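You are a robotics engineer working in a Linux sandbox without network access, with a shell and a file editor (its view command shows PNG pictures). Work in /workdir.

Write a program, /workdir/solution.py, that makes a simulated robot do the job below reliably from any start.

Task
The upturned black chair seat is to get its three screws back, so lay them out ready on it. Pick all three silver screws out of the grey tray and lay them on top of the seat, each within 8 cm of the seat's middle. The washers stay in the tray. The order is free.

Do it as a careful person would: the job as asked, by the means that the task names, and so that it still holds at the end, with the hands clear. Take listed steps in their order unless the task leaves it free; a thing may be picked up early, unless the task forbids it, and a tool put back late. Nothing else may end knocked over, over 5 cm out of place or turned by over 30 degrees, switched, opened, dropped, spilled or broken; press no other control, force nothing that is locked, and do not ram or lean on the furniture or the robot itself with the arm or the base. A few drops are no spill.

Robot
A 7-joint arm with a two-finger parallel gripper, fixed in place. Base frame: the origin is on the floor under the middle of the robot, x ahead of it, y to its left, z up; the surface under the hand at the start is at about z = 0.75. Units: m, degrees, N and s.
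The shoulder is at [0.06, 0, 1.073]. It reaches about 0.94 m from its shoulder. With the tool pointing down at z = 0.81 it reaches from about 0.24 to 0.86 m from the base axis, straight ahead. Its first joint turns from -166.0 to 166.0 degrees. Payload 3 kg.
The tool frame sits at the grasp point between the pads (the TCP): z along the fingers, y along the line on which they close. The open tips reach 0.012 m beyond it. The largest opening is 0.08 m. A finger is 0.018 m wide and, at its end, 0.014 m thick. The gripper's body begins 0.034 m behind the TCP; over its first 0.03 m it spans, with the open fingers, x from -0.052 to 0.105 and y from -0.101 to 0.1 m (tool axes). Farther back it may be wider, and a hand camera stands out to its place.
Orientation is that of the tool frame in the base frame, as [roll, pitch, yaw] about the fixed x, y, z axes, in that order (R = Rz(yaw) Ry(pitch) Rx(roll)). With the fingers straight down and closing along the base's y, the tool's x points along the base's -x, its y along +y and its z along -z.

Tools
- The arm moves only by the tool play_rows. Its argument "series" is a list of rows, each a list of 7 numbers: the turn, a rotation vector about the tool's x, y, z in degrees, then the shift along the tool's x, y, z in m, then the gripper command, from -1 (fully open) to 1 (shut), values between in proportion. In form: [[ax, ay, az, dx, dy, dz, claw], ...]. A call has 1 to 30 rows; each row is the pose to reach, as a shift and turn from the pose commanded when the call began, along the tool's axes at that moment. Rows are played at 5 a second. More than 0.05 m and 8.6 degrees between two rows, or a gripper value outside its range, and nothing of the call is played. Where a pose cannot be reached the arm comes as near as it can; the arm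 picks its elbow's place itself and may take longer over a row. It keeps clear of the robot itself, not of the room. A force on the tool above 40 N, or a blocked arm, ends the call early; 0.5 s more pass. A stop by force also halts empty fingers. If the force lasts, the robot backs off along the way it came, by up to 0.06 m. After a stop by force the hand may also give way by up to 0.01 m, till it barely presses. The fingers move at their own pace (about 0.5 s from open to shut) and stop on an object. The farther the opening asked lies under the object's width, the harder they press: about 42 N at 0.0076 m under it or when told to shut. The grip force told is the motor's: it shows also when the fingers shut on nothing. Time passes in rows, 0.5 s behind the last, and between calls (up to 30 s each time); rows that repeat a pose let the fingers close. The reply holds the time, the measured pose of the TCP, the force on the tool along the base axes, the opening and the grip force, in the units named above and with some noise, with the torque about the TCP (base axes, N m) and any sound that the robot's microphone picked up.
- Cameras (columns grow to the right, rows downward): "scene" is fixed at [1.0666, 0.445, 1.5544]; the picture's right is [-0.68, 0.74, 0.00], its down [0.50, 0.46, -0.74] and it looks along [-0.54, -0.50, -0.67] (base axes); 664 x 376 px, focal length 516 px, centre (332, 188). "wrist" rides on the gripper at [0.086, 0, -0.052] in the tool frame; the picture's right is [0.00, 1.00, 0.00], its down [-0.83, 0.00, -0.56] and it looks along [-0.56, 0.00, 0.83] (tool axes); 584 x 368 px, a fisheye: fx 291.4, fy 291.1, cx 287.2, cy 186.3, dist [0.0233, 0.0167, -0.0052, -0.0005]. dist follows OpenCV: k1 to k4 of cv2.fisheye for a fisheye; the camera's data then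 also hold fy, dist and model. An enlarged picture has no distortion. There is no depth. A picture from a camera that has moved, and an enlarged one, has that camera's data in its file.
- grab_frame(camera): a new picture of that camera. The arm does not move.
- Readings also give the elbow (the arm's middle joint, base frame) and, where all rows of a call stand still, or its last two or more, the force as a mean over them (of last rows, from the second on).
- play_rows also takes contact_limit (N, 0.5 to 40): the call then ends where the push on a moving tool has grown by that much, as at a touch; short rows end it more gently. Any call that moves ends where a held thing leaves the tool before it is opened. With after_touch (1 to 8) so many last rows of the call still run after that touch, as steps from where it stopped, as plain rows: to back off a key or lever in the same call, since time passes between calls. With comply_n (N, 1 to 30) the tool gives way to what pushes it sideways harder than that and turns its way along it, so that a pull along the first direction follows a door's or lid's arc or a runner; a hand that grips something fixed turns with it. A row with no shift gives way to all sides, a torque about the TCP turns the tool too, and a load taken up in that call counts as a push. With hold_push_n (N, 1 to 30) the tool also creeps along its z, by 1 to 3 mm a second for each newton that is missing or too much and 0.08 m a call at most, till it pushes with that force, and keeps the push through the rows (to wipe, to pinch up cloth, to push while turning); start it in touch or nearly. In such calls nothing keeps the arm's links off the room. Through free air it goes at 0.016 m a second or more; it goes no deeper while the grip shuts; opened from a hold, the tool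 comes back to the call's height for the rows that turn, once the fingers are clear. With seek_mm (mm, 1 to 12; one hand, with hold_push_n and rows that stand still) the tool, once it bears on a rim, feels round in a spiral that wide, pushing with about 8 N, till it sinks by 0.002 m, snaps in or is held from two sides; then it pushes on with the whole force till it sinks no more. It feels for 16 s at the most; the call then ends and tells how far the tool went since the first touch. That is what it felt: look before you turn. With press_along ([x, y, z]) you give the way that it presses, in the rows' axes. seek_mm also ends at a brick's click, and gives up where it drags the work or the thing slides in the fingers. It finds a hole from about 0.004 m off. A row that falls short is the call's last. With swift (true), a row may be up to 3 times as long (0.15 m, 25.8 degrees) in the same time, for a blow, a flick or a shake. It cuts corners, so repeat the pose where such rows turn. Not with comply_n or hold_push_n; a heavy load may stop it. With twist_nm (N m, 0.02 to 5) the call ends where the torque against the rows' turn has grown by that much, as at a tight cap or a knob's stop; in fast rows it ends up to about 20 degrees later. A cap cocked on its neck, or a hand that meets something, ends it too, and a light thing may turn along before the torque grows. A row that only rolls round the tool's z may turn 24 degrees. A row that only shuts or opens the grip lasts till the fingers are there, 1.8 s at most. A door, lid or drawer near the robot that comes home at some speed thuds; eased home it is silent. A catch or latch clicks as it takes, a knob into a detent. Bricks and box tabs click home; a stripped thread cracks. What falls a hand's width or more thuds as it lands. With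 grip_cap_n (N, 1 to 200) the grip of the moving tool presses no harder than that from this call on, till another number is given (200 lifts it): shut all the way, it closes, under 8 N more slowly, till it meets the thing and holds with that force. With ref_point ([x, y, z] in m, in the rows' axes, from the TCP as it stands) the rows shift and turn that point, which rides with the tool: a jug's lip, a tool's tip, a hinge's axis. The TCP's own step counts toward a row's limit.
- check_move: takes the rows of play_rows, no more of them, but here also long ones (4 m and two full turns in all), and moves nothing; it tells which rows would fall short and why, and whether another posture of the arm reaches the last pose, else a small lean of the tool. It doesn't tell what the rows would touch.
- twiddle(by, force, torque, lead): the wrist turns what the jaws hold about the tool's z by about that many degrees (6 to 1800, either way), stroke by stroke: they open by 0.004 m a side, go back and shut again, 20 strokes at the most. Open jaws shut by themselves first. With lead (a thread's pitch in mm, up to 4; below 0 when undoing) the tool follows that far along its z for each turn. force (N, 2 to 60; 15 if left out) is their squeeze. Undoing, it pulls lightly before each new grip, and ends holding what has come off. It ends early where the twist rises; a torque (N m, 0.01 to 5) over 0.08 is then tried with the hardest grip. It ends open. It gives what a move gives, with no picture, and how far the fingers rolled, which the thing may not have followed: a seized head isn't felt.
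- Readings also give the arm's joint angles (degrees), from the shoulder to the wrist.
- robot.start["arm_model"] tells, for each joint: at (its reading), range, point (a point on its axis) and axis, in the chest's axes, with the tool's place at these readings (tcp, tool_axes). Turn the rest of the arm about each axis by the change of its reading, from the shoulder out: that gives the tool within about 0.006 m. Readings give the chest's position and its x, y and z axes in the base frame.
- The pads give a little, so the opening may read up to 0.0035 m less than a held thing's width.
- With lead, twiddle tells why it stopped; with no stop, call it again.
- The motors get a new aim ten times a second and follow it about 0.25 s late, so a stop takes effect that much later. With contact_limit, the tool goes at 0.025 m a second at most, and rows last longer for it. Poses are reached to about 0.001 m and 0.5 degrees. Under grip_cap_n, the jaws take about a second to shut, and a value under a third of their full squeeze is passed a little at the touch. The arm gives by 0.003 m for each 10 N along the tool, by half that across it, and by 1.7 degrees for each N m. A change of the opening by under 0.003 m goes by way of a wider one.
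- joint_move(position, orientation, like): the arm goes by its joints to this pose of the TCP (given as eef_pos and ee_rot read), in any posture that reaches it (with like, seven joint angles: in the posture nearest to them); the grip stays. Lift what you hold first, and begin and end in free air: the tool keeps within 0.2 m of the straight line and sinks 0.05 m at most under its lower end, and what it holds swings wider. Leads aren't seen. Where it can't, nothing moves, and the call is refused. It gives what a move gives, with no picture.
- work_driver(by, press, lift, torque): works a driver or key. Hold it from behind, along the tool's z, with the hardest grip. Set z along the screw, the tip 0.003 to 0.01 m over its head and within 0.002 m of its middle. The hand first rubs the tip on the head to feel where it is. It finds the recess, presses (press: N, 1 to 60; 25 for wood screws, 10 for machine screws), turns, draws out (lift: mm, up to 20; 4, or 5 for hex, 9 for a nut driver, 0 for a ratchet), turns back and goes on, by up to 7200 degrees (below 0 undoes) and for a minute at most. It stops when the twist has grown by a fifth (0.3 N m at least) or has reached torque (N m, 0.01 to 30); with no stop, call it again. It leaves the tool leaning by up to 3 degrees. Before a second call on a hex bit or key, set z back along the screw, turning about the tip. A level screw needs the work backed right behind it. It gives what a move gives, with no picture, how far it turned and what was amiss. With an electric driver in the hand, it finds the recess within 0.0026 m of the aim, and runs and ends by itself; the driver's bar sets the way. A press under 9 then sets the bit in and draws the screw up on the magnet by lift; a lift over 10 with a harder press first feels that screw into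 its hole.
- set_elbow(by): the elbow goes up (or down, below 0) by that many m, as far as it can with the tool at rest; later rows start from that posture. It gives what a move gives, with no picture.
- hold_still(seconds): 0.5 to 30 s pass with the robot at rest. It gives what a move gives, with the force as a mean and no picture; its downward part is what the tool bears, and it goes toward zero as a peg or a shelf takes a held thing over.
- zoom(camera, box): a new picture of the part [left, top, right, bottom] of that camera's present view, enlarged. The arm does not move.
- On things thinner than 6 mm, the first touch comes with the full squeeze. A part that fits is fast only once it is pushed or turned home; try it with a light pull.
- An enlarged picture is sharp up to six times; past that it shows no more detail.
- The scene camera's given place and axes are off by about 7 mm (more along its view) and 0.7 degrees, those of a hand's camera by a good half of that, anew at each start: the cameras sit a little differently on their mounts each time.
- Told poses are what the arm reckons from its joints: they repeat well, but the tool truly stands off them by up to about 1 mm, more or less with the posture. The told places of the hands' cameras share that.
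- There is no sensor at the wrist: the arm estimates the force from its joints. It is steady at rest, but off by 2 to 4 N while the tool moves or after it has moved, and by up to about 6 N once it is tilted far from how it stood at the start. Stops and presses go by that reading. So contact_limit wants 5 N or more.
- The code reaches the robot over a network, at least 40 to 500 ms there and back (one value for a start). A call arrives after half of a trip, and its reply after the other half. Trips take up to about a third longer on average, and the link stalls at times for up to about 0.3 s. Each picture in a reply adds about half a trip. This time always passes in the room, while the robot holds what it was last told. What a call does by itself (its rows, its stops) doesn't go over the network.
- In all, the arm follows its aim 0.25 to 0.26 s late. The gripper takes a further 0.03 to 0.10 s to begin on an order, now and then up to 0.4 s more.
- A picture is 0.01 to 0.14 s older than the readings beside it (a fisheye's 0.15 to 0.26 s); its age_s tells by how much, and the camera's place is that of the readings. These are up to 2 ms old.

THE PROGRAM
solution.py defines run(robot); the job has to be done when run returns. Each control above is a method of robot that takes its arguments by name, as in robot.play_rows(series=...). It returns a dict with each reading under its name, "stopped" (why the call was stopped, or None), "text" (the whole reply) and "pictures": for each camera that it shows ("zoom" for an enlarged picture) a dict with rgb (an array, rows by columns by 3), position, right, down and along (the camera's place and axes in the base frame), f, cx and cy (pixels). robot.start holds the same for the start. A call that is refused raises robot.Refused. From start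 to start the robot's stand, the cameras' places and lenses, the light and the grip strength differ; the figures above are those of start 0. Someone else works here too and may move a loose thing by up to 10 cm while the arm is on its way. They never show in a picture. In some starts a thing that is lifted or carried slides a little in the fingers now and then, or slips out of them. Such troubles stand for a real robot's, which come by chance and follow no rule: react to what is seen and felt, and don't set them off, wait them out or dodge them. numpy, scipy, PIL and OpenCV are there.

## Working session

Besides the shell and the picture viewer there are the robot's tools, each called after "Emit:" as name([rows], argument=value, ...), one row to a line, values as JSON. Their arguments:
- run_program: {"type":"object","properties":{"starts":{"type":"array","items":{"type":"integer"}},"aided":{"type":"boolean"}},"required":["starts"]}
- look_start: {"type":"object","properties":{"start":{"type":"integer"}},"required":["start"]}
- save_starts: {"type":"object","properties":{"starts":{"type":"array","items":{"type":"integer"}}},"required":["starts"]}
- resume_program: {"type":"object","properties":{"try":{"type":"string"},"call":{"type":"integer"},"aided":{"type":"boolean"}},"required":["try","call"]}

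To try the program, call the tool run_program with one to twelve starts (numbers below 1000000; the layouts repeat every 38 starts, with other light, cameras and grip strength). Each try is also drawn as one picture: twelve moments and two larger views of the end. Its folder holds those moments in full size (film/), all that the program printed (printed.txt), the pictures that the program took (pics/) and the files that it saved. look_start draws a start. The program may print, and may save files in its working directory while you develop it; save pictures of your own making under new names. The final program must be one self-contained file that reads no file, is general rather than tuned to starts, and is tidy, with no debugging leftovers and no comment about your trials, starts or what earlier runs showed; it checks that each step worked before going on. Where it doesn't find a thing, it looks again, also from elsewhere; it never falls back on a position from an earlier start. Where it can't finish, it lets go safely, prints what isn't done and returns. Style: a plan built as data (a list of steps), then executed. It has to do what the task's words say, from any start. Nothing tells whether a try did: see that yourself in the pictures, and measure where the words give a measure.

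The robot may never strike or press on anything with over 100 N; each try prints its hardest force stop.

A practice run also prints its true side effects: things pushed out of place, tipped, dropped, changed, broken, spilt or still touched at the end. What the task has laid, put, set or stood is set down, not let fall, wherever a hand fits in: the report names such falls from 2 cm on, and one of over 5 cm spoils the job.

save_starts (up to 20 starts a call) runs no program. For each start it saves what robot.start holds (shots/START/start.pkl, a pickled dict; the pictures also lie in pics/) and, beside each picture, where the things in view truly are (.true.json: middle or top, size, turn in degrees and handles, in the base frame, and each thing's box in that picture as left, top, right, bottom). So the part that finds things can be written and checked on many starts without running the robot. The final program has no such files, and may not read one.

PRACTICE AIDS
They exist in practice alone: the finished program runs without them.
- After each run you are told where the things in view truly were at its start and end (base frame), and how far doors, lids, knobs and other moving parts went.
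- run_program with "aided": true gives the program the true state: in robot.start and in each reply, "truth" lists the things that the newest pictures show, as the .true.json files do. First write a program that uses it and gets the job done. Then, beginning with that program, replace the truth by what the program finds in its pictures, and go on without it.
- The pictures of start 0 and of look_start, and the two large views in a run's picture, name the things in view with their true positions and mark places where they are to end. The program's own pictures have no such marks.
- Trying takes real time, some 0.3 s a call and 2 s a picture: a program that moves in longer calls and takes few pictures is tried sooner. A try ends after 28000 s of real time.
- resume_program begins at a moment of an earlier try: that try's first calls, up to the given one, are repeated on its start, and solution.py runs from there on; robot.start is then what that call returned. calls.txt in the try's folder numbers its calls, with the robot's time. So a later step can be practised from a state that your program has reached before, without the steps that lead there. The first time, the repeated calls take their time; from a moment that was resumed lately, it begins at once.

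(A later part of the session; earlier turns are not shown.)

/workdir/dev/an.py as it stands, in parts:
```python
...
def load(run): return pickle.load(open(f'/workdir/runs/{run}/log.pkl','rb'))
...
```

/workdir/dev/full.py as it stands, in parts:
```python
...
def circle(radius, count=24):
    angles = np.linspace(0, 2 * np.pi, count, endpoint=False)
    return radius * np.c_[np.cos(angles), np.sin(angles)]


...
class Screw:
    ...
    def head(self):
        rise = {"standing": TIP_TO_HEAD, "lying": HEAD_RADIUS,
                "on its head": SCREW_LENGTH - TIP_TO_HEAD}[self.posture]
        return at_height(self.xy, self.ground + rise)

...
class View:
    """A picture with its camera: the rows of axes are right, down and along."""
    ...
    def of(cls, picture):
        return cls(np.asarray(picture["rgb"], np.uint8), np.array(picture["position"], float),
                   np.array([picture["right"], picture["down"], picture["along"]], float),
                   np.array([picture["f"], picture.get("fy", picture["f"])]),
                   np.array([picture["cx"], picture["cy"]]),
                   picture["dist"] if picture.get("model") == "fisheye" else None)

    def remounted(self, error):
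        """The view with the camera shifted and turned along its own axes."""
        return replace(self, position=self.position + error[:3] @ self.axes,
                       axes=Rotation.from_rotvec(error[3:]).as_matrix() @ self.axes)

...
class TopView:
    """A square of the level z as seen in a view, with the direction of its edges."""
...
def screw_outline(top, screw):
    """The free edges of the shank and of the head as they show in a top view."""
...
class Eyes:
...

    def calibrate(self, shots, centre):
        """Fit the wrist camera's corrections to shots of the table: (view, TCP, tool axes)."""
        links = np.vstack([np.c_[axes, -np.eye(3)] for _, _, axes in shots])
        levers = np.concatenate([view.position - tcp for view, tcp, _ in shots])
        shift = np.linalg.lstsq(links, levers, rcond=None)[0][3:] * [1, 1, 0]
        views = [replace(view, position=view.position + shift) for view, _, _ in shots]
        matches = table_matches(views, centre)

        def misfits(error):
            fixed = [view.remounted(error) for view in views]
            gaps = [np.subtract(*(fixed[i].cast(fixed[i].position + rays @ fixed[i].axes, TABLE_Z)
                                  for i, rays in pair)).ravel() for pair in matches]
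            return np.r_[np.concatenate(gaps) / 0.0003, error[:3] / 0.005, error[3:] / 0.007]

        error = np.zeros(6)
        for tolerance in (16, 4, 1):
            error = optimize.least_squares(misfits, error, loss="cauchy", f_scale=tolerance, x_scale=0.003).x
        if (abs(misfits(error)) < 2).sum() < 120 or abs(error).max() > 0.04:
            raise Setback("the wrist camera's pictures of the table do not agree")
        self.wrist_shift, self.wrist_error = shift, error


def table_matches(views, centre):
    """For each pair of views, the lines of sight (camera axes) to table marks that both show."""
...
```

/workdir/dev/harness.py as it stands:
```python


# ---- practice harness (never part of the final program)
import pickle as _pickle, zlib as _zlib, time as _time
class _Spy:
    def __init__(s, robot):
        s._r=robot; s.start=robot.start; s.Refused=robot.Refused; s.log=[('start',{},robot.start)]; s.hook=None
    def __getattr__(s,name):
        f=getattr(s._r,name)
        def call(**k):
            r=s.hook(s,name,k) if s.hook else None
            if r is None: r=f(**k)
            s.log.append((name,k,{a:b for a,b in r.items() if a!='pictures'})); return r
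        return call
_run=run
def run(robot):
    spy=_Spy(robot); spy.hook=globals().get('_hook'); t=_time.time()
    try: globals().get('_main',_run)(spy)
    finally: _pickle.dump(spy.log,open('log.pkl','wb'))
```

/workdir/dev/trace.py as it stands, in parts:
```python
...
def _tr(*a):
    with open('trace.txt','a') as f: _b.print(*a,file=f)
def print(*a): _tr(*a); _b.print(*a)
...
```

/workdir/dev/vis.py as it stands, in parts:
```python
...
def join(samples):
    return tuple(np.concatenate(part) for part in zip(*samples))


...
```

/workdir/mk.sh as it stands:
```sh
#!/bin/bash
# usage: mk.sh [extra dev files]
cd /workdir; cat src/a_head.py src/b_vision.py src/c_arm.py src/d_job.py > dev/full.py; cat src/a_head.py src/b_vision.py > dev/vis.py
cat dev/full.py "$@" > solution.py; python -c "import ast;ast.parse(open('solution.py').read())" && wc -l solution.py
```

Emit:
run_program(starts=[51,52,53,54,55,56,57,58,59,60,61,62])

```text
start 51: the program ran to its end; ended at 173 s after 87 calls; force stops 0; side effects: none; picture: runs/010_start51/film.png
truly, at the start (base frame, m): screw middle [0.425, 0.305, 0.775], turned -90.0 degrees; chair seat centre top [0.793, -0.033, 0.83], turned -90.0 degrees; screw middle [0.445, 0.305, 0.775], turned -90.0 degrees; screw middle [0.465, 0.295, 0.775], turned -90.0 degrees; washer middle [0.493, 0.289, 0.763], turned -50.0 degrees; screw tray middle [0.45, 0.3, 0.77], turned -90.0 degrees; washer middle [0.476, 0.303, 0.763], turned -70.0 degrees; washer middle [0.408, 0.296, 0.763], turned -30.0 degrees; cross-head screwdriver middle [0.616, 0.35, 0.764], turned -95.0 degrees; chair seat middle [0.778, -0.018, 0.79], turned -90.0 degrees; washer middle [0.767, 0.266, 0.751], turned -90.0 degrees
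truly, at the end (base frame, m): screw middle [0.765, 0.018, 0.834], turned -96.0 degrees; chair seat centre top [0.793, -0.033, 0.83], turned -90.0 degrees; screw middle [0.765, -0.054, 0.834], turned -87.0 degrees; screw middle [0.765, -0.02, 0.834], turned -100.0 degrees; chair seat middle [0.778, -0.018, 0.79], turned -90.0 degrees; flat screwdriver middle [0.768, -0.292, 0.764], turned 6.0 degrees
truly, parts that move: rocking housing turns from 0 (shut) to 12 (open) degrees: -0 at the start, -0 to -0 on the way, -0 at the end; tension knob turns from 0 (shut) to 2160 (open) degrees: 720 at the start, 720 to 720 on the way, 720 at the end
Done: 3 screws lie on the seat, 3.8, 1.6, 3.6 cm from its middle.

start 52: the program ran to its end; ended at 208 s after 90 calls; force stops 0; side effects: none; picture: runs/010_start52/film.png
truly, at the start (base frame, m): screw middle [0.475, 0.355, 0.775], turned -90.0 degrees; chair seat centre top [0.843, 0.017, 0.83], turned -90.0 degrees; screw middle [0.495, 0.355, 0.775], turned -90.0 degrees; screw middle [0.515, 0.345, 0.775], turned -90.0 degrees
truly, at the end (base frame, m): screw middle [0.819, 0.03, 0.834], turned -97.0 degrees; chair seat centre top [0.843, 0.017, 0.83], turned -90.0 degrees; screw middle [0.82, -0.003, 0.834], turned -86.0 degrees; screw middle [0.82, 0.067, 0.834], turned -92.0 degrees; chair seat middle [0.828, 0.032, 0.79], turned -90.0 degrees; flat screwdriver middle [0.818, -0.242, 0.764], turned 6.0 degrees
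truly, parts that move: rocking housing turns from 0 (shut) to 12 (open) degrees: -0 at the start, -0 to -0 on the way, -0 at the end; tension knob turns from 0 (shut) to 2160 (open) degrees: 720 at the start, 720 to 720 on the way, 720 at the end
Done: 3 screws lie on the seat, 3.6, 0.7, 3.4 cm from its middle.

start 53: the program ran to its end; ended at 178 s after 88 calls; force stops 0; side effects: none; picture: runs/010_start53/film.png
truly, at the start (base frame, m): screw middle [0.475, 0.305, 0.775], turned -90.0 degrees; chair seat centre top [0.843, -0.033, 0.83], turned -90.0 degrees; screw middle [0.495, 0.305, 0.775], turned -90.0 degrees; screw middle [0.515, 0.295, 0.775], turned -90.0 degrees; washer middle [0.543, 0.289, 0.763], turned -50.0 degrees; chair seat middle [0.828, -0.018, 0.79], turned -90.0 degrees; screw tray middle [0.5, 0.3, 0.77], turned -90.0 degrees; washer middle [0.526, 0.303, 0.763], turned -70.0 degrees; washer middle [0.458, 0.296, 0.763], turned -30.0 degrees
truly, at the end (base frame, m): screw middle [0.818, -0.02, 0.834], turned -95.0 degrees; chair seat centre top [0.843, -0.033, 0.83], turned -90.0 degrees; screw middle [0.819, -0.054, 0.834], turned -94.0 degrees; screw middle [0.817, 0.014, 0.834], turned -91.0 degrees; chair seat middle [0.828, -0.018, 0.79], turned -90.0 degrees; flat screwdriver middle [0.818, -0.292, 0.764], turned 6.0 degrees
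truly, parts that move: rocking housing turns from 0 (shut) to 12 (open) degrees: -0 at the start, -0 to -0 on the way, -0 at the end; tension knob turns from 0 (shut) to 2160 (open) degrees: 720 at the start, 720 to 720 on the way, 720 at the end
Done: 3 screws lie on the seat, 3.9, 1.0, 3.3 cm from its middle.

start 54: the program ran to its end; ended at 167 s after 86 calls; force stops 0; side effects: none; picture: runs/010_start54/film.png
truly, at the start (base frame, m): screw middle [0.425, 0.305, 0.775], turned -90.0 degrees; chair seat centre top [0.793, -0.033, 0.83], turned -90.0 degrees; screw middle [0.445, 0.305, 0.775], turned -90.0 degrees; screw middle [0.465, 0.295, 0.775], turned -90.0 degrees; washer middle [0.408, 0.296, 0.763], turned -30.0 degrees; screw tray middle [0.45, 0.3, 0.77], turned -90.0 degrees; washer middle [0.476, 0.303, 0.763], turned -70.0 degrees; washer middle [0.493, 0.289, 0.763], turned -50.0 degrees
truly, at the end (base frame, m): screw middle [0.769, -0.057, 0.834], turned -92.0 degrees; chair seat centre top [0.793, -0.033, 0.83], turned -90.0 degrees; screw middle [0.769, -0.019, 0.834], turned -85.0 degrees; screw middle [0.769, 0.016, 0.834], turned -93.0 degrees; chair seat middle [0.778, -0.018, 0.79], turned -90.0 degrees; flat screwdriver middle [0.768, -0.292, 0.764], turned 6.0 degrees; washer middle [0.767, 0.266, 0.751], turned -90.0 degrees
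truly, parts that move: rocking housing turns from 0 (shut) to 12 (open) degrees: -0 at the start, -0 to -0 on the way, -0 at the end; tension knob turns from 0 (shut) to 2160 (open) degrees: 720 at the start, 720 to 720 on the way, 720 at the end
Done: 3 screws lie on the seat, 4.2, 0.8, 3.5 cm from its middle.

start 55: the program ran to its end; ended at 170 s after 88 calls; force stops 0; side effects: none; picture: runs/010_start55/film.png
truly, at the start (base frame, m): screw middle [0.475, 0.355, 0.775], turned -90.0 degrees; chair seat centre top [0.843, 0.017, 0.83], turned -90.0 degrees; screw middle [0.495, 0.355, 0.775], turned -90.0 degrees; screw middle [0.515, 0.345, 0.775], turned -90.0 degrees; washer middle [0.458, 0.346, 0.763], turned -30.0 degrees; screw tray middle [0.5, 0.35, 0.77], turned -90.0 degrees; washer middle [0.526, 0.353, 0.763], turned -70.0 degrees; washer middle [0.543, 0.339, 0.763], turned -50.0 degrees
truly, at the end (base frame, m): screw middle [0.819, -0.007, 0.834], turned -97.0 degrees; chair seat centre top [0.843, 0.017, 0.83], turned -90.0 degrees; screw middle [0.818, 0.033, 0.834], turned -86.0 degrees; screw middle [0.82, 0.066, 0.834], turned -97.0 degrees; chair seat middle [0.828, 0.032, 0.79], turned -90.0 degrees; flat screwdriver middle [0.818, -0.242, 0.764], turned 6.0 degrees
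truly, parts that move: rocking housing turns from 0 (shut) to 12 (open) degrees: -0 at the start, -0 to -0 on the way, -0 at the end; tension knob turns from 0 (shut) to 2160 (open) degrees: 720 at the start, 720 to 720 on the way, 720 at the end
Done: 3 screws lie on the seat, 4.2, 0.9, 3.4 cm from its middle.

start 56: the program ran to its end; ended at 209 s after 86 calls; force stops 0; side effects: none; picture: runs/010_start56/film.png
truly, at the start (base frame, m): screw middle [0.475, 0.305, 0.775], turned -90.0 degrees; chair seat centre top [0.843, -0.033, 0.83], turned -90.0 degrees; screw middle [0.495, 0.305, 0.775], turned -90.0 degrees; screw middle [0.515, 0.295, 0.775], turned -90.0 degrees; washer middle [0.458, 0.296, 0.763], turned -30.0 degrees; screw tray middle [0.5, 0.3, 0.77], turned -90.0 degrees; washer middle [0.526, 0.303, 0.763], turned -70.0 degrees; washer middle [0.543, 0.289, 0.763], turned -50.0 degrees
truly, at the end (base frame, m): screw middle [0.818, -0.021, 0.834], turned -84.0 degrees; chair seat centre top [0.843, -0.033, 0.83], turned -90.0 degrees; screw middle [0.819, -0.052, 0.834], turned -88.0 degrees; screw middle [0.816, 0.019, 0.834], turned -82.0 degrees; chair seat middle [0.828, -0.018, 0.79], turned -90.0 degrees; flat screwdriver middle [0.818, -0.292, 0.764], turned 6.0 degrees; washer middle [0.817, 0.267, 0.751], turned -90.0 degrees
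truly, parts that move: rocking housing turns from 0 (shut) to 12 (open) degrees: -0 at the start, -0 to -0 on the way, -0 at the end; tension knob turns from 0 (shut) to 2160 (open) degrees: 720 at the start, 720 to 720 on the way, 720 at the end
Done: 3 screws lie on the seat, 3.5, 1.0, 3.9 cm from its middle.

start 57: the program ran to its end; ended at 190 s after 90 calls; force stops 0; side effects: none; picture: runs/010_start57/film.png
truly, at the start (base frame, m): screw middle [0.425, 0.305, 0.775], turned -90.0 degrees; chair seat centre top [0.793, -0.033, 0.83], turned -90.0 degrees; screw middle [0.445, 0.305, 0.775], turned -90.0 degrees; screw middle [0.465, 0.295, 0.775], turned -90.0 degrees; washer middle [0.408, 0.296, 0.763], turned -30.0 degrees; screw tray middle [0.45, 0.3, 0.77], turned -90.0 degrees; washer middle [0.493, 0.289, 0.763], turned -50.0 degrees; washer middle [0.476, 0.303, 0.763], turned -70.0 degrees
truly, at the end (base frame, m): screw middle [0.767, 0.015, 0.834], turned -93.0 degrees; chair seat centre top [0.793, -0.033, 0.83], turned -90.0 degrees; screw middle [0.767, -0.055, 0.834], turned -85.0 degrees; screw middle [0.768, -0.022, 0.834], turned -92.0 degrees; chair seat middle [0.778, -0.018, 0.79], turned -90.0 degrees; flat screwdriver middle [0.768, -0.292, 0.764], turned 6.0 degrees
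truly, parts that move: rocking housing turns from 0 (shut) to 12 (open) degrees: -0 at the start, -0 to -0 on the way, -0 at the end; tension knob turns from 0 (shut) to 2160 (open) degrees: 720 at the start, 720 to 720 on the way, 720 at the end
Done: 3 screws lie on the seat, 3.7, 0.9, 3.5 cm from its middle.

start 58: the program ran to its end; ended at 179 s after 88 calls; force stops 0; side effects: none; picture: runs/010_start58/film.png
truly, at the start (base frame, m): screw middle [0.475, 0.355, 0.775], turned -90.0 degrees; chair seat centre top [0.843, 0.017, 0.83], turned -90.0 degrees; screw middle [0.515, 0.345, 0.775], turned -90.0 degrees; washer middle [0.458, 0.346, 0.763], turned -30.0 degrees
truly, at the end (base frame, m): screw middle [0.819, -0.005, 0.834], turned -88.0 degrees; chair seat centre top [0.843, 0.017, 0.83], turned -90.0 degrees; screw middle [0.818, 0.033, 0.834], turned -78.0 degrees; screw middle [0.82, 0.069, 0.834], turned -88.0 degrees; chair seat middle [0.828, 0.032, 0.79], turned -90.0 degrees; flat screwdriver middle [0.818, -0.242, 0.764], turned 6.0 degrees; washer middle [0.817, 0.316, 0.751], turned -90.0 degrees
truly, parts that move: rocking housing turns from 0 (shut) to 12 (open) degrees: -0 at the start, -0 to -0 on the way, -0 at the end; tension knob turns from 0 (shut) to 2160 (open) degrees: 720 at the start, 720 to 720 on the way, 720 at the end
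Done: 3 screws lie on the seat, 3.9, 1.0, 3.8 cm from its middle.

start 59: the program ran to its end; ended at 182 s after 86 calls; force stops 0; side effects: none; picture: runs/010_start59/film.png
truly, at the start (base frame, m): screw middle [0.475, 0.305, 0.775], turned -90.0 degrees; chair seat centre top [0.843, -0.033, 0.83], turned -90.0 degrees; screw middle [0.495, 0.305, 0.775], turned -90.0 degrees; screw middle [0.515, 0.295, 0.775], turned -90.0 degrees; washer middle [0.458, 0.296, 0.763], turned -30.0 degrees; screw tray middle [0.5, 0.3, 0.77], turned -90.0 degrees; washer middle [0.543, 0.289, 0.763], turned -50.0 degrees; washer middle [0.526, 0.303, 0.763], turned -70.0 degrees
truly, at the end (base frame, m): screw middle [0.818, -0.019, 0.834], turned -91.0 degrees; chair seat centre top [0.843, -0.033, 0.83], turned -90.0 degrees; screw middle [0.816, -0.053, 0.834], turned -94.0 degrees; screw middle [0.817, 0.015, 0.834], turned -96.0 degrees; chair seat middle [0.828, -0.018, 0.79], turned -90.0 degrees; flat screwdriver middle [0.818, -0.292, 0.764], turned 6.0 degrees; washer middle [0.817, 0.267, 0.751], turned -90.0 degrees
truly, parts that move: rocking housing turns from 0 (shut) to 12 (open) degrees: -0 at the start, -0 to -0 on the way, -0 at the end; tension knob turns from 0 (shut) to 2160 (open) degrees: 720 at the start, 720 to 720 on the way, 720 at the end
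Done: 3 screws lie on the seat, 3.7, 1.0, 3.5 cm from its middle.

start 60: the program ran to its end; ended at 178 s after 88 calls; force stops 0; side effects: none; picture: runs/010_start60/film.png
truly, at the start (base frame, m): screw middle [0.475, 0.355, 0.775], turned -90.0 degrees; chair seat centre top [0.843, 0.017, 0.83], turned -90.0 degrees; screw middle [0.495, 0.355, 0.775], turned -90.0 degrees; screw middle [0.515, 0.345, 0.775], turned -90.0 degrees; washer middle [0.458, 0.346, 0.763], turned -30.0 degrees; screw tray middle [0.5, 0.35, 0.77], turned -90.0 degrees; washer middle [0.526, 0.353, 0.763], turned -70.0 degrees; washer middle [0.543, 0.339, 0.763], turned -50.0 degrees; cross-head screwdriver middle [0.666, 0.4, 0.764], turned -95.0 degrees
truly, at the end (base frame, m): screw middle [0.817, 0.029, 0.834], turned -94.0 degrees; chair seat centre top [0.843, 0.017, 0.83], turned -90.0 degrees; screw middle [0.819, -0.005, 0.834], turned -89.0 degrees; screw middle [0.818, 0.066, 0.834], turned -93.0 degrees; chair seat middle [0.828, 0.032, 0.79], turned -90.0 degrees; flat screwdriver middle [0.818, -0.242, 0.764], turned 6.0 degrees; washer middle [0.817, 0.317, 0.751], turned -90.0 degrees
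truly, parts that move: rocking housing turns from 0 (shut) to 12 (open) degrees: -0 at the start, -0 to -0 on the way, -0 at the end; tension knob turns from 0 (shut) to 2160 (open) degrees: 720 at the start, 720 to 720 on the way, 720 at the end
Done: 3 screws lie on the seat, 3.9, 1.2, 3.6 cm from its middle.

start 61: the program ran to its end; ended at 171 s after 86 calls; force stops 0; side effects: none; picture: runs/010_start61/film.png
truly, at the start (base frame, m): screw middle [0.475, 0.305, 0.775], turned -90.0 degrees; chair seat centre top [0.843, -0.033, 0.83], turned -90.0 degrees; screw middle [0.495, 0.305, 0.775], turned -90.0 degrees; screw middle [0.515, 0.295, 0.775], turned -90.0 degrees; washer middle [0.458, 0.296, 0.763], turned -30.0 degrees; screw tray middle [0.5, 0.3, 0.77], turned -90.0 degrees; washer middle [0.543, 0.289, 0.763], turned -50.0 degrees; washer middle [0.526, 0.303, 0.763], turned -70.0 degrees; chair seat middle [0.828, -0.018, 0.79], turned -90.0 degrees
truly, at the end (base frame, m): screw middle [0.818, 0.019, 0.834], turned -82.0 degrees; chair seat centre top [0.843, -0.033, 0.83], turned -90.0 degrees; screw middle [0.818, -0.056, 0.834], turned -86.0 degrees; screw middle [0.818, -0.021, 0.834], turned -88.0 degrees; chair seat middle [0.828, -0.018, 0.79], turned -90.0 degrees; flat screwdriver middle [0.818, -0.292, 0.764], turned 6.0 degrees; washer middle [0.817, 0.266, 0.751], turned -90.0 degrees
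truly, parts that move: rocking housing turns from 0 (shut) to 12 (open) degrees: -0 at the start, -0 to -0 on the way, -0 at the end; tension knob turns from 0 (shut) to 2160 (open) degrees: 720 at the start, 720 to 720 on the way, 720 at the end
Done: 3 screws lie on the seat, 4.1, 1.0, 3.7 cm from its middle.

start 62: the program ran to its end; ended at 180 s after 88 calls; force stops 0; side effects: none; picture: runs/010_start62/film.png
truly, at the start (base frame, m): screw middle [0.475, 0.355, 0.775], turned -90.0 degrees; chair seat centre top [0.843, 0.017, 0.83], turned -90.0 degrees; screw middle [0.495, 0.355, 0.775], turned -90.0 degrees; screw middle [0.515, 0.345, 0.775], turned -90.0 degrees; screw tray middle [0.5, 0.35, 0.77], turned -90.0 degrees; washer middle [0.458, 0.346, 0.763], turned -30.0 degrees; washer middle [0.526, 0.353, 0.763], turned -70.0 degrees; washer middle [0.543, 0.339, 0.763], turned -50.0 degrees; cross-head screwdriver middle [0.666, 0.4, 0.764], turned -95.0 degrees
truly, at the end (base frame, m): screw middle [0.818, 0.066, 0.834], turned -96.0 degrees; chair seat centre top [0.843, 0.017, 0.83], turned -90.0 degrees; screw middle [0.82, -0.004, 0.834], turned -86.0 degrees; screw middle [0.821, 0.031, 0.834], turned -91.0 degrees; chair seat middle [0.828, 0.032, 0.79], turned -90.0 degrees; flat screwdriver middle [0.818, -0.242, 0.764], turned 6.0 degrees; washer middle [0.817, 0.316, 0.751], turned -90.0 degrees
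truly, parts that move: rocking housing turns from 0 (shut) to 12 (open) degrees: -0 at the start, -0 to -0 on the way, -0 at the end; tension knob turns from 0 (shut) to 2160 (open) degrees: 720 at the start, 720 to 720 on the way, 720 at the end
Done: 3 screws lie on the seat, 3.7, 0.7, 3.5 cm from its middle.
```

```bash
cd /workdir && python - <<'E'
import pickle,glob,numpy as np
for f in sorted(glob.glob('runs/010_*/log.pkl')):
    L=pickle.load(open(f,'rb')); o=[]
    for n,k,r in L[1:]:
        if n=='play_rows' and (r['stopped'] or k.get('contact_limit')==12): o.append(f"{'T' if k.get('contact_limit')==6 else 'P'}{'*' if r['stopped'] else ''} z{r['eef_pos'][2]:.4f} f{r['wrist_force'][2]:.0f}")
    print(f[9:17],' | '.join(o))
E
grep -h "overview\|survey" runs/010_*/trace.txt | awk '{print $2,$(NF-7),$(NF-2)}' | head -0
python - <<'E'
import re,glob,numpy as np
for key in ('survey','overview','carry'):
    S=[];T=[]
    for f in glob.glob('/workdir/runs/010_*/trace.txt'):
        for l in open(f):
            if f' {key} ' in l:
                m=re.search(r'tray=\[.*?\] \S+ (\S+) seat=\[.*?\] \S+ (\S+)',l); T.append(float(m[1])); S.append(float(m[2]))
    print(key,'tray',np.percentile(T,[0,50,100]),'seat',np.percentile(S,[0,50,100]))
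sc=[float(x) for f in glob.glob('/workdir/runs/010_*/trace.txt') for l in open(f) if ' inspect ' in l for x in re.findall(r'\], (0\.\d+)\)',l)]
print(np.percentile(sc,[0,2,10,50,100]))
E
cat > dev/drop.py <<'E'


_S={}
_bp2=build_plan
def build_plan(job):
    _S['job']=job; return _bp2(job)
def _hook(spy,name,k):
    if 'rng' not in _S:
        _S['rng']=np.random.default_rng(_zlib.crc32(spy.start['pictures']['wrist']['rgb'].tobytes())); _S['left']=2; _S['at']=None
    job=_S.get('job'); rng=_S['rng']
    if name!='play_rows' or job is None: return
    if not job.arm.holding: _S['at']=None; return
    if _S['at'] is None: _S['at']=int(rng.integers(3,24)) if _S['left'] and rng.random()<0.7 else 999
    n=len(k['series'])
    if _S['at']>=n or 'contact_limit' in k: _S['at']-=n*('contact_limit' not in k); return
    rows=k['series'][:_S['at']+1]; rows=rows+[rows[-1][:6]+[0.3]]*2
    r=spy._r.play_rows(series=rows); r=spy._r.play_rows(series=[[0]*6+[1]]*4); _S['left']-=1; _S['at']=None
    _tr('INJECTED DROP at',np.round(r['eef_pos'],3))
    return {**r,'stopped':'the held thing left'}
E
./mk.sh dev/trace.py dev/drop.py dev/harness.py
```

```text
start51/ T* z0.8546 f2 | P z0.8459 f8 | T* z0.8547 f3 | P z0.8474 f7 | T* z0.8546 f2 | P z0.8460 f6
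start52/ T* z0.8544 f1 | P z0.8456 f4 | T* z0.8542 f2 | P z0.8457 f2 | T* z0.8540 f2 | P z0.8447 f5
start53/ T* z0.8547 f2 | P z0.8447 f3 | T* z0.8547 f2 | P z0.8463 f7 | T* z0.8548 f2 | P z0.8460 f6
start54/ T* z0.8555 f-1 | P z0.8447 f3 | T* z0.8542 f-1 | P z0.8451 f3 | T* z0.8543 f0 | P z0.8449 f3
start55/ T* z0.8548 f2 | P z0.8459 f6 | T* z0.8551 f2 | P z0.8452 f6 | T* z0.8549 f1 | P z0.8449 f2
start56/ T* z0.8542 f0 | P z0.8449 f5 | T* z0.8544 f0 | P z0.8457 f3 | T* z0.8550 f-0 | P z0.8464 f4
start57/ T* z0.8542 f2 | P* z0.8469 f1 | T* z0.8535 f3 | P z0.8466 f7 | T* z0.8543 f4 | P z0.8466 f7
start58/ T* z0.8546 f1 | P z0.8452 f4 | T* z0.8546 f2 | P z0.8461 f4 | T* z0.8543 f1 | P z0.8452 f3
start59/ T* z0.8537 f-2 | P z0.8468 f5 | T* z0.8557 f-2 | P z0.8439 f1 | T* z0.8572 f1 | P z0.8439 f-1
start60/ T* z0.8550 f0 | P z0.8453 f3 | T* z0.8549 f1 | P z0.8453 f6 | T* z0.8546 f1 | P* z0.8469 f3
start61/ T* z0.8544 f1 | P z0.8454 f3 | T* z0.8535 f1 | P z0.8463 f6 | T* z0.8548 f2 | P z0.8452 f2
start62/ T* z0.8544 f1 | P z0.8449 f5 | T* z0.8542 f2 | P z0.8446 f4 | T* z0.8550 f1 | P z0.8457 f4
survey tray [0.6   0.695 0.81 ] seat [0.51  0.685 0.77 ]
overview tray [0.66 0.69 0.72] seat [0.64  0.695 0.72 ]
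carry tray [0.78 0.84 0.86] seat [0.65  0.695 0.72 ]
[0.38  0.392 0.42  0.68  0.86 ]
1114 solution.py
```

Emit:
run_program(starts=[101,102,103,104,105,106], aided=true)

```text
start 101: the program ran to its end; ended at 1992 s after 696 calls; force stops 0; side effects: screw was dropped, not set down; screw was dropped, not set down; screw was let fall 12 cm into its place; screw was let fall 11 cm into its place; picture: runs/011_start101/film.png
truly, at the start (base frame, m): screw middle [0.475, 0.305, 0.775], turned -90.0 degrees; chair seat centre top [0.843, -0.033, 0.83], turned -90.0 degrees; screw middle [0.495, 0.305, 0.775], turned -90.0 degrees; screw middle [0.515, 0.295, 0.775], turned -90.0 degrees; washer middle [0.543, 0.289, 0.763], turned -50.0 degrees; washer middle [0.458, 0.296, 0.763], turned -30.0 degrees; screw tray middle [0.5, 0.3, 0.77], turned -90.0 degrees; washer middle [0.526, 0.303, 0.763], turned -70.0 degrees; chair seat middle [0.828, -0.018, 0.79], turned -90.0 degrees
truly, at the end (base frame, m): screw middle [0.569, 0.2, 0.754], turned -146.0 degrees; chair seat centre top [0.843, -0.033, 0.83], turned -90.0 degrees; screw middle [0.597, 0.204, 0.754], turned -148.0 degrees; screw middle [0.82, -0.055, 0.834], turned -96.0 degrees; chair seat middle [0.828, -0.018, 0.79], turned -90.0 degrees; flat screwdriver middle [0.818, -0.292, 0.764], turned 6.0 degrees; gas lift column middle [0.846, -0.484, 1.078], slid to 0.1 (shut 0.0, open 0.1); tension knob middle [0.764, -0.489, 0.846], turned to 720.0 degrees (shut 0.0, open 2160.0); rocking housing middle [0.819, -0.485, 0.809], turned to -0.0 degrees (shut 0.0, open 12.0); tilt mechanism middle [0.83, -0.485, 0.773], turned -87.0 degrees
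truly, parts that move: rocking housing turns from 0 (shut) to 12 (open) degrees: -0 at the start, -0 to -0 on the way, -0 at the end; tension knob turns from 0 (shut) to 2160 (open) degrees: 720 at the start, 720 to 720 on the way, 720 at the end; gas lift column slides from 0 (shut) to 100 (open) mm: 100 at the start, 100 to 100 on the way, 100 at the end
Setback in 'carry the screw to the seat': the screw slipped out of the fingers
Setback in 'carry the screw to the seat': the screw slipped out of the fingers
Setback in 'grip the screw': the fingers did not close on one screw
Setback in 'find a screw': no screw to be seen that the fingers can get at
Setback in 'find a screw': no screw to be seen that the fingers can get at
Setback in 'find a screw': no screw to be seen that the fingers can get at
Setback in 'find a screw': no screw to be seen that the fingers can get at
Setback in 'find a screw': no screw to be seen that the fingers can get at
Setback in 'approach the screw': the screw is not where it was seen
Setback in 'find a screw': no screw to be seen that the fingers can get at
Setback in 'find a screw': no screw to be seen that the fingers can get at
Setback in 'find a screw': no screw to be seen that the fingers can get at
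Setback in 'approach the screw': the screw is not where it was seen
Setback in 'find a screw': no screw to be seen that the fingers can get at
Setback in 'find a screw': no screw to be seen that the fingers can get at
Not done: 1 of 3 screws are laid; gave up at 'find a screw'.

start 102: the program ran to its end; ended at 168 s after 92 calls; force stops 0; side effects: none; picture: runs/011_start102/film.png
truly, at the start (base frame, m): screw middle [0.475, 0.355, 0.775], turned -90.0 degrees; chair seat centre top [0.843, 0.017, 0.83], turned -90.0 degrees; screw middle [0.495, 0.355, 0.775], turned -90.0 degrees; screw middle [0.515, 0.345, 0.775], turned -90.0 degrees
truly, at the end (base frame, m): screw middle [0.475, 0.355, 0.775], turned -90.0 degrees; chair seat centre top [0.843, 0.017, 0.83], turned -90.0 degrees; screw middle [0.495, 0.355, 0.775], turned -90.0 degrees; screw middle [0.515, 0.345, 0.775], turned -90.0 degrees; screw tray middle [0.5, 0.35, 0.77], turned -90.0 degrees; washer middle [0.526, 0.353, 0.763], turned -70.0 degrees; washer middle [0.543, 0.339, 0.763], turned -50.0 degrees; washer middle [0.458, 0.346, 0.763], turned -30.0 degrees; cross-head screwdriver middle [0.666, 0.4, 0.764], turned -95.0 degrees; washer middle [0.817, 0.316, 0.751], turned -90.0 degrees
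Setback in 'check the wrist camera': the wrist camera's pictures of the table do not agree
Setback in 'check the wrist camera': the wrist camera's pictures of the table do not agree
Setback in 'check the wrist camera': the wrist camera's pictures of the table do not agree
Setback in 'check the wrist camera': the wrist camera's pictures of the table do not agree
Setback in 'check the wrist camera': the wrist camera's pictures of the table do not agree
Setback in 'check the wrist camera': the wrist camera's pictures of the table do not agree
Setback in 'check the wrist camera': the wrist camera's pictures of the table do not agree
Setback in 'check the wrist camera': the wrist camera's pictures of the table do not agree
Setback in 'check the wrist camera': the wrist camera's pictures of the table do not agree
Setback in 'check the wrist camera': the wrist camera's pictures of the table do not agree
Setback in 'check the wrist camera': the wrist camera's pictures of the table do not agree
Setback in 'check the wrist camera': the wrist camera's pictures of the table do not agree
Setback in 'check the wrist camera': the wrist camera's pictures of the table do not agree
Setback in 'check the wrist camera': the wrist camera's pictures of the table do not agree
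Setback in 'check the wrist camera': the wrist camera's pictures of the table do not agree
Not done: 0 of 3 screws are laid; gave up at 'check the wrist camera'.

start 103: the program ran to its end; ended at 204 s after 112 calls; force stops 0; side effects: none; picture: runs/011_start103/film.png
truly, at the start (base frame, m): screw middle [0.475, 0.305, 0.775], turned -90.0 degrees; chair seat centre top [0.843, -0.033, 0.83], turned -90.0 degrees; screw middle [0.495, 0.305, 0.775], turned -90.0 degrees; screw middle [0.515, 0.295, 0.775], turned -90.0 degrees; washer middle [0.458, 0.296, 0.763], turned -30.0 degrees; screw tray middle [0.5, 0.3, 0.77], turned -90.0 degrees; washer middle [0.526, 0.303, 0.763], turned -70.0 degrees; washer middle [0.543, 0.289, 0.763], turned -50.0 degrees; cross-head screwdriver middle [0.666, 0.35, 0.764], turned -95.0 degrees
truly, at the end (base frame, m): screw middle [0.835, -0.054, 0.834], turned 114.0 degrees; chair seat centre top [0.843, -0.033, 0.83], turned -90.0 degrees; screw middle [0.819, -0.017, 0.834], turned -89.0 degrees; screw middle [0.819, 0.019, 0.834], turned -90.0 degrees; chair seat middle [0.828, -0.018, 0.79], turned -90.0 degrees; flat screwdriver middle [0.818, -0.292, 0.764], turned 6.0 degrees; washer middle [0.817, 0.266, 0.751], turned -90.0 degrees
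truly, parts that move: rocking housing turns from 0 (shut) to 12 (open) degrees: -0 at the start, -0 to -0 on the way, -0 at the end; tension knob turns from 0 (shut) to 2160 (open) degrees: 720 at the start, 720 to 720 on the way, 720 at the end
Setback in 'carry the screw to the seat': the screw slipped out of the fingers
Setback in 'carry the screw to the seat': the screw slipped out of the fingers
Done: 3 screws lie on the seat, 3.9, 0.8, 3.7 cm from its middle.

start 104: the program ran to its end; ended at 1638 s after 687 calls; force stops 0; side effects: screw was dropped, not set down; screw was let fall 11 cm into its place; picture: runs/011_start104/film.png
truly, at the start (base frame, m): screw middle [0.475, 0.355, 0.775], turned -90.0 degrees; chair seat centre top [0.843, 0.017, 0.83], turned -90.0 degrees; screw middle [0.495, 0.355, 0.775], turned -90.0 degrees; screw middle [0.515, 0.345, 0.775], turned -90.0 degrees; chair seat middle [0.828, 0.032, 0.79], turned -90.0 degrees; flat screwdriver middle [0.818, -0.242, 0.764], turned 6.0 degrees
truly, at the end (base frame, m): chair seat centre top [0.843, 0.017, 0.83], turned -90.0 degrees; screw middle [0.819, -0.007, 0.834], turned -99.0 degrees; screw middle [0.833, 0.03, 0.834], turned -90.0 degrees; chair seat middle [0.828, 0.032, 0.79], turned -90.0 degrees; washer middle [0.817, 0.317, 0.751], turned -90.0 degrees; flat screwdriver middle [0.818, -0.242, 0.764], turned 6.0 degrees
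truly, parts that move: rocking housing turns from 0 (shut) to 12 (open) degrees: -0 at the start, -0 to -0 on the way, -0 at the end; tension knob turns from 0 (shut) to 2160 (open) degrees: 720 at the start, 720 to 720 on the way, 720 at the end; gas lift column slides from 0 (shut) to 100 (open) mm: 100 at the start, 100 to 100 on the way, 100 at the end
Setback in 'lift the screw': the screw slipped out of the fingers
Setback in 'carry the screw to the seat': the screw slipped out of the fingers
Setback in 'find a screw': no screw to be seen that the fingers can get at
Setback in 'approach the screw': the screw is not where it was seen
Setback in 'find a screw': no screw to be seen that the fingers can get at
Setback in 'find a screw': no screw to be seen that the fingers can get at
Setback in 'find a screw': no screw to be seen that the fingers can get at
Setback in 'grip the screw': the fingers met something on their way down
Setback in 'find a screw': no screw to be seen that the fingers can get at
Setback in 'find a screw': no screw to be seen that the fingers can get at
Setback in 'find a screw': no screw to be seen that the fingers can get at
Setback in 'find a screw': no screw to be seen that the fingers can get at
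Setback in 'find a screw': no screw to be seen that the fingers can get at
Setback in 'find a screw': no screw to be seen that the fingers can get at
Setback in 'find a screw': no screw to be seen that the fingers can get at
Not done: 2 of 3 screws are laid; gave up at 'find a screw'.

start 105: the program ran to its end; ended at 241 s after 112 calls; force stops 1, the hardest at 40 N; side effects: none; picture: runs/011_start105/film.png
truly, at the start (base frame, m): screw middle [0.475, 0.305, 0.775], turned -90.0 degrees; chair seat centre top [0.843, -0.033, 0.83], turned -90.0 degrees; screw middle [0.495, 0.305, 0.775], turned -90.0 degrees; screw middle [0.515, 0.295, 0.775], turned -90.0 degrees; washer middle [0.458, 0.296, 0.763], turned -30.0 degrees; screw tray middle [0.5, 0.3, 0.77], turned -90.0 degrees; washer middle [0.526, 0.303, 0.763], turned -70.0 degrees; washer middle [0.543, 0.289, 0.763], turned -50.0 degrees; cross-head screwdriver middle [0.666, 0.35, 0.764], turned -95.0 degrees
truly, at the end (base frame, m): screw middle [0.819, -0.055, 0.834], turned -92.0 degrees; chair seat centre top [0.843, -0.033, 0.83], turned -90.0 degrees; screw middle [0.815, 0.022, 0.834], turned -110.0 degrees; screw middle [0.819, -0.016, 0.834], turned -74.0 degrees; chair seat middle [0.828, -0.018, 0.79], turned -90.0 degrees; flat screwdriver middle [0.818, -0.292, 0.764], turned 6.0 degrees
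truly, parts that move: rocking housing turns from 0 (shut) to 12 (open) degrees: -0 at the start, -0 to -0 on the way, -0 at the end; tension knob turns from 0 (shut) to 2160 (open) degrees: 720 at the start, 720 to 720 on the way, 720 at the end
Setback in 'lift the screw': the screw slipped out of the fingers
Setback in 'lift the screw': the screw slipped out of the fingers
Done: 3 screws lie on the seat, 4.1, 0.9, 3.9 cm from its middle.

start 106: the program ran to its end; ended at 1504 s after 553 calls; force stops 0; side effects: screw was dropped, not set down; screw was let fall 11 cm into its place; picture: runs/011_start106/film.png
truly, at the start (base frame, m): screw middle [0.475, 0.305, 0.775], turned -90.0 degrees; chair seat centre top [0.843, -0.033, 0.83], turned -90.0 degrees; screw middle [0.495, 0.305, 0.775], turned -90.0 degrees; screw middle [0.515, 0.295, 0.775], turned -90.0 degrees; chair seat middle [0.828, -0.018, 0.79], turned -90.0 degrees; washer middle [0.543, 0.289, 0.763], turned -50.0 degrees; screw tray middle [0.5, 0.3, 0.77], turned -90.0 degrees; washer middle [0.458, 0.296, 0.763], turned -30.0 degrees; washer middle [0.526, 0.303, 0.763], turned -70.0 degrees
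truly, at the end (base frame, m): screw middle [0.818, -0.052, 0.834], turned -93.0 degrees; chair seat centre top [0.843, -0.033, 0.83], turned -90.0 degrees; screw middle [0.571, 0.225, 0.763], turned -90.0 degrees; screw middle [0.815, -0.016, 0.834], turned -82.0 degrees; cross-head screwdriver middle [0.666, 0.35, 0.764], turned -95.0 degrees; washer middle [0.526, 0.303, 0.763], turned -70.0 degrees; screw tray middle [0.5, 0.3, 0.77], turned -90.0 degrees; washer middle [0.543, 0.29, 0.763], turned -50.0 degrees; washer middle [0.458, 0.296, 0.763], turned -30.0 degrees; washer middle [0.817, 0.267, 0.751], turned -90.0 degrees
truly, parts that move: rocking housing turns from 0 (shut) to 12 (open) degrees: -0 at the start, -0 to -0 on the way, -0 at the end; tension knob turns from 0 (shut) to 2160 (open) degrees: 720 at the start, 720 to 720 on the way, 720 at the end; gas lift column slides from 0 (shut) to 100 (open) mm: 100 at the start, 100 to 100 on the way, 100 at the end
Setback in 'carry the screw to the seat': the screw slipped out of the fingers
Setback in 'lift the screw': the screw slipped out of the fingers
Setback in 'inspect the screws on the seat': a screw does not lie where it should
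Setback in 'approach the screw': the screw is not where it was seen
Setback in 'approach the screw': the screw is not where it was seen
Setback in 'find a screw': no screw to be seen that the fingers can get at
Setback in 'grip the screw': the fingers did not close on one screw
Setback in 'grip the screw': the fingers did not close on one screw
Setback in 'find a screw': no screw to be seen that the fingers can get at
Setback in 'find a screw': no screw to be seen that the fingers can get at
Setback in 'approach the screw': the screw is not where it was seen
Setback in 'grip the screw': the fingers did not close on one screw
Setback in 'find a screw': no screw to be seen that the fingers can get at
Setback in 'find a screw': no screw to be seen that the fingers can get at
Setback in 'find a screw': no screw to be seen that the fingers can get at
Not done: 2 of 3 screws are laid; gave up at 'find a screw'.
```

```bash
cd /workdir && head -3 runs/011_start102/trace.txt; ls runs/011_start102/pics | head -12; cat > dev/rl.py <<'E'
import json,pickle,glob,numpy as np,cv2
from full import *
import full
def rdir(r): return glob.glob(f'/workdir/runs/{r}')[0]
def rview(r,n,cam=None,fix=True):
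    d=rdir(r); f=glob.glob(f'{d}/pics/{n:03d}_{cam or "*"}.json')[0]
    j=json.load(open(f)); j['rgb']=cv2.imread(f[:-4]+'png')[...,::-1].copy()
    v=View.of(j)
    if fix and 'scene' not in f:
        c=[l for l in open(d+'/trace.txt') if ' calibrate ' in l][-1]
        sh,er=map(np.array,eval(c[c.index('[['):])); v=replace(v,position=v.position+sh).remounted(er)
    return v
def rlog(r): return pickle.load(open(rdir(r)+'/log.pkl','rb'))
def sheet(ims,n=4):
    ims=list(ims)
    while len(ims)%n: ims.append(ims[0]*0)
    cv2.imwrite('/workdir/v/m.png',np.vstack([np.hstack(ims[i:i+n]) for i in range(0,len(ims),n)])[...,::-1])
def crop(v,q,txt,half=0.028):
    big=TopView(v,q.middle,q.head[2],half,0.0003)
    im=(big.image**1.4*255).astype(np.uint8).copy()
    for pts,n in screw_outline(big,q):
        for p in pts[::2]: cv2.circle(im,tuple(np.rint((p-big.origin)/big.step).astype(int).tolist()),0,(255,0,255),-1)
    cv2.putText(im,txt,(2,12),0,0.4,(255,255,0)); return im
E
cat runs/011_start102/pics/003_wrist.json; head -9 runs/011_start102/calls.txt | cut -c1-150
```

```text
[1 survey 2s tcp [0.144 0.414 1.093] w 0.0800] tray=[0.47  0.359] -0 0.70 seat=[0.792 0.033] -1 0.63 shift=[0. 0.]
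[7 calibrate 0s tcp [0.51  0.359 0.94 ] w 0.0800] [[0.0, 0.0, 0.0], [0.0, 0.0, 0.0, 0.0, 0.0, 0.0]]
Setback in 'check the wrist camera': the wrist camera's pictures of the table do not agree
000_scene.json
000_scene.png
000_wrist.json
000_wrist.png
001_scene.json
001_scene.png
004_wrist.json
004_wrist.png
006_wrist.json
006_wrist.png
009_wrist.json
009_wrist.png
1 0.1 s grab_frame
2 5.4 s play_rows
3 5.7 s grab_frame
4 9.5 s play_rows
5 9.8 s grab_frame
6 12.8 s play_rows
7 13.1 s grab_frame
8 15.6 s play_rows
9 15.9 s grab_framecat: runs/011_start102/pics/003_wrist.json: No such file or directory
```

```bash
cd /workdir/dev && cat > calt.py <<'E'
from rl import *
import sys,re
def shots_of(r):
    d=rdir(r); L=rlog(r)
    fs=sorted(glob.glob(d+'/pics/*_wrist.json'))[1:4]
    idx=[i for i,l in enumerate(L) if l[0]=='grab_frame' and l[1]['camera']=='wrist'][:3]
    out=[]
    for f,i in zip(fs,idx):
        j=json.load(open(f)); j['rgb']=cv2.imread(f[:-4]+'png')[...,::-1].copy()
        p=L[i-1][2]; out.append((View.of(j),np.array(p['eef_pos']),Rotation.from_euler('xyz',p['ee_rot'],degrees=True).as_matrix()))
    l=open(d+'/trace.txt').readline(); tray=np.array(re.search(r'tray=\[(.*?)\]',l)[1].split(),float)
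    return out,tray
if __name__=='__main__':
    shots,tray=shots_of('011_start102')
    sheet([TopView(s[0],tray+[0.08,0],0.75,0.2,0.001).image**2*255 for s in shots]+[cv2.resize(s[0].rgb,(401,401)) for s in shots],3)
    for r in ['011_start102']+[x.split('/')[-1] for x in sorted(glob.glob('../runs/010_*'))]:
        shots,tray=shots_of(r); m=table_matches([s[0] for s in shots],tray+[0.08,0]); print(r,[len(p[0][1]) for p in m])
E
python calt.py
```

```text
011_start102 [60, 63, 59]
010_start51 [101, 95, 75]
010_start52 [114, 118, 91]
010_start53 [105, 99, 89]
010_start54 [145, 127, 108]
010_start55 [71, 72, 67]
010_start56 [98, 86, 82]
010_start57 [100, 100, 100]
010_start58 [108, 117, 110]
010_start59 [125, 102, 106]
010_start60 [87, 86, 95]
010_start61 [157, 139, 115]
010_start62 [127, 130, 116][ WARN:0@0.329] global loadsave.cpp:1063 imwrite_ Unsupported depth image for selected encoder is fallbacked to CV_8U.
```

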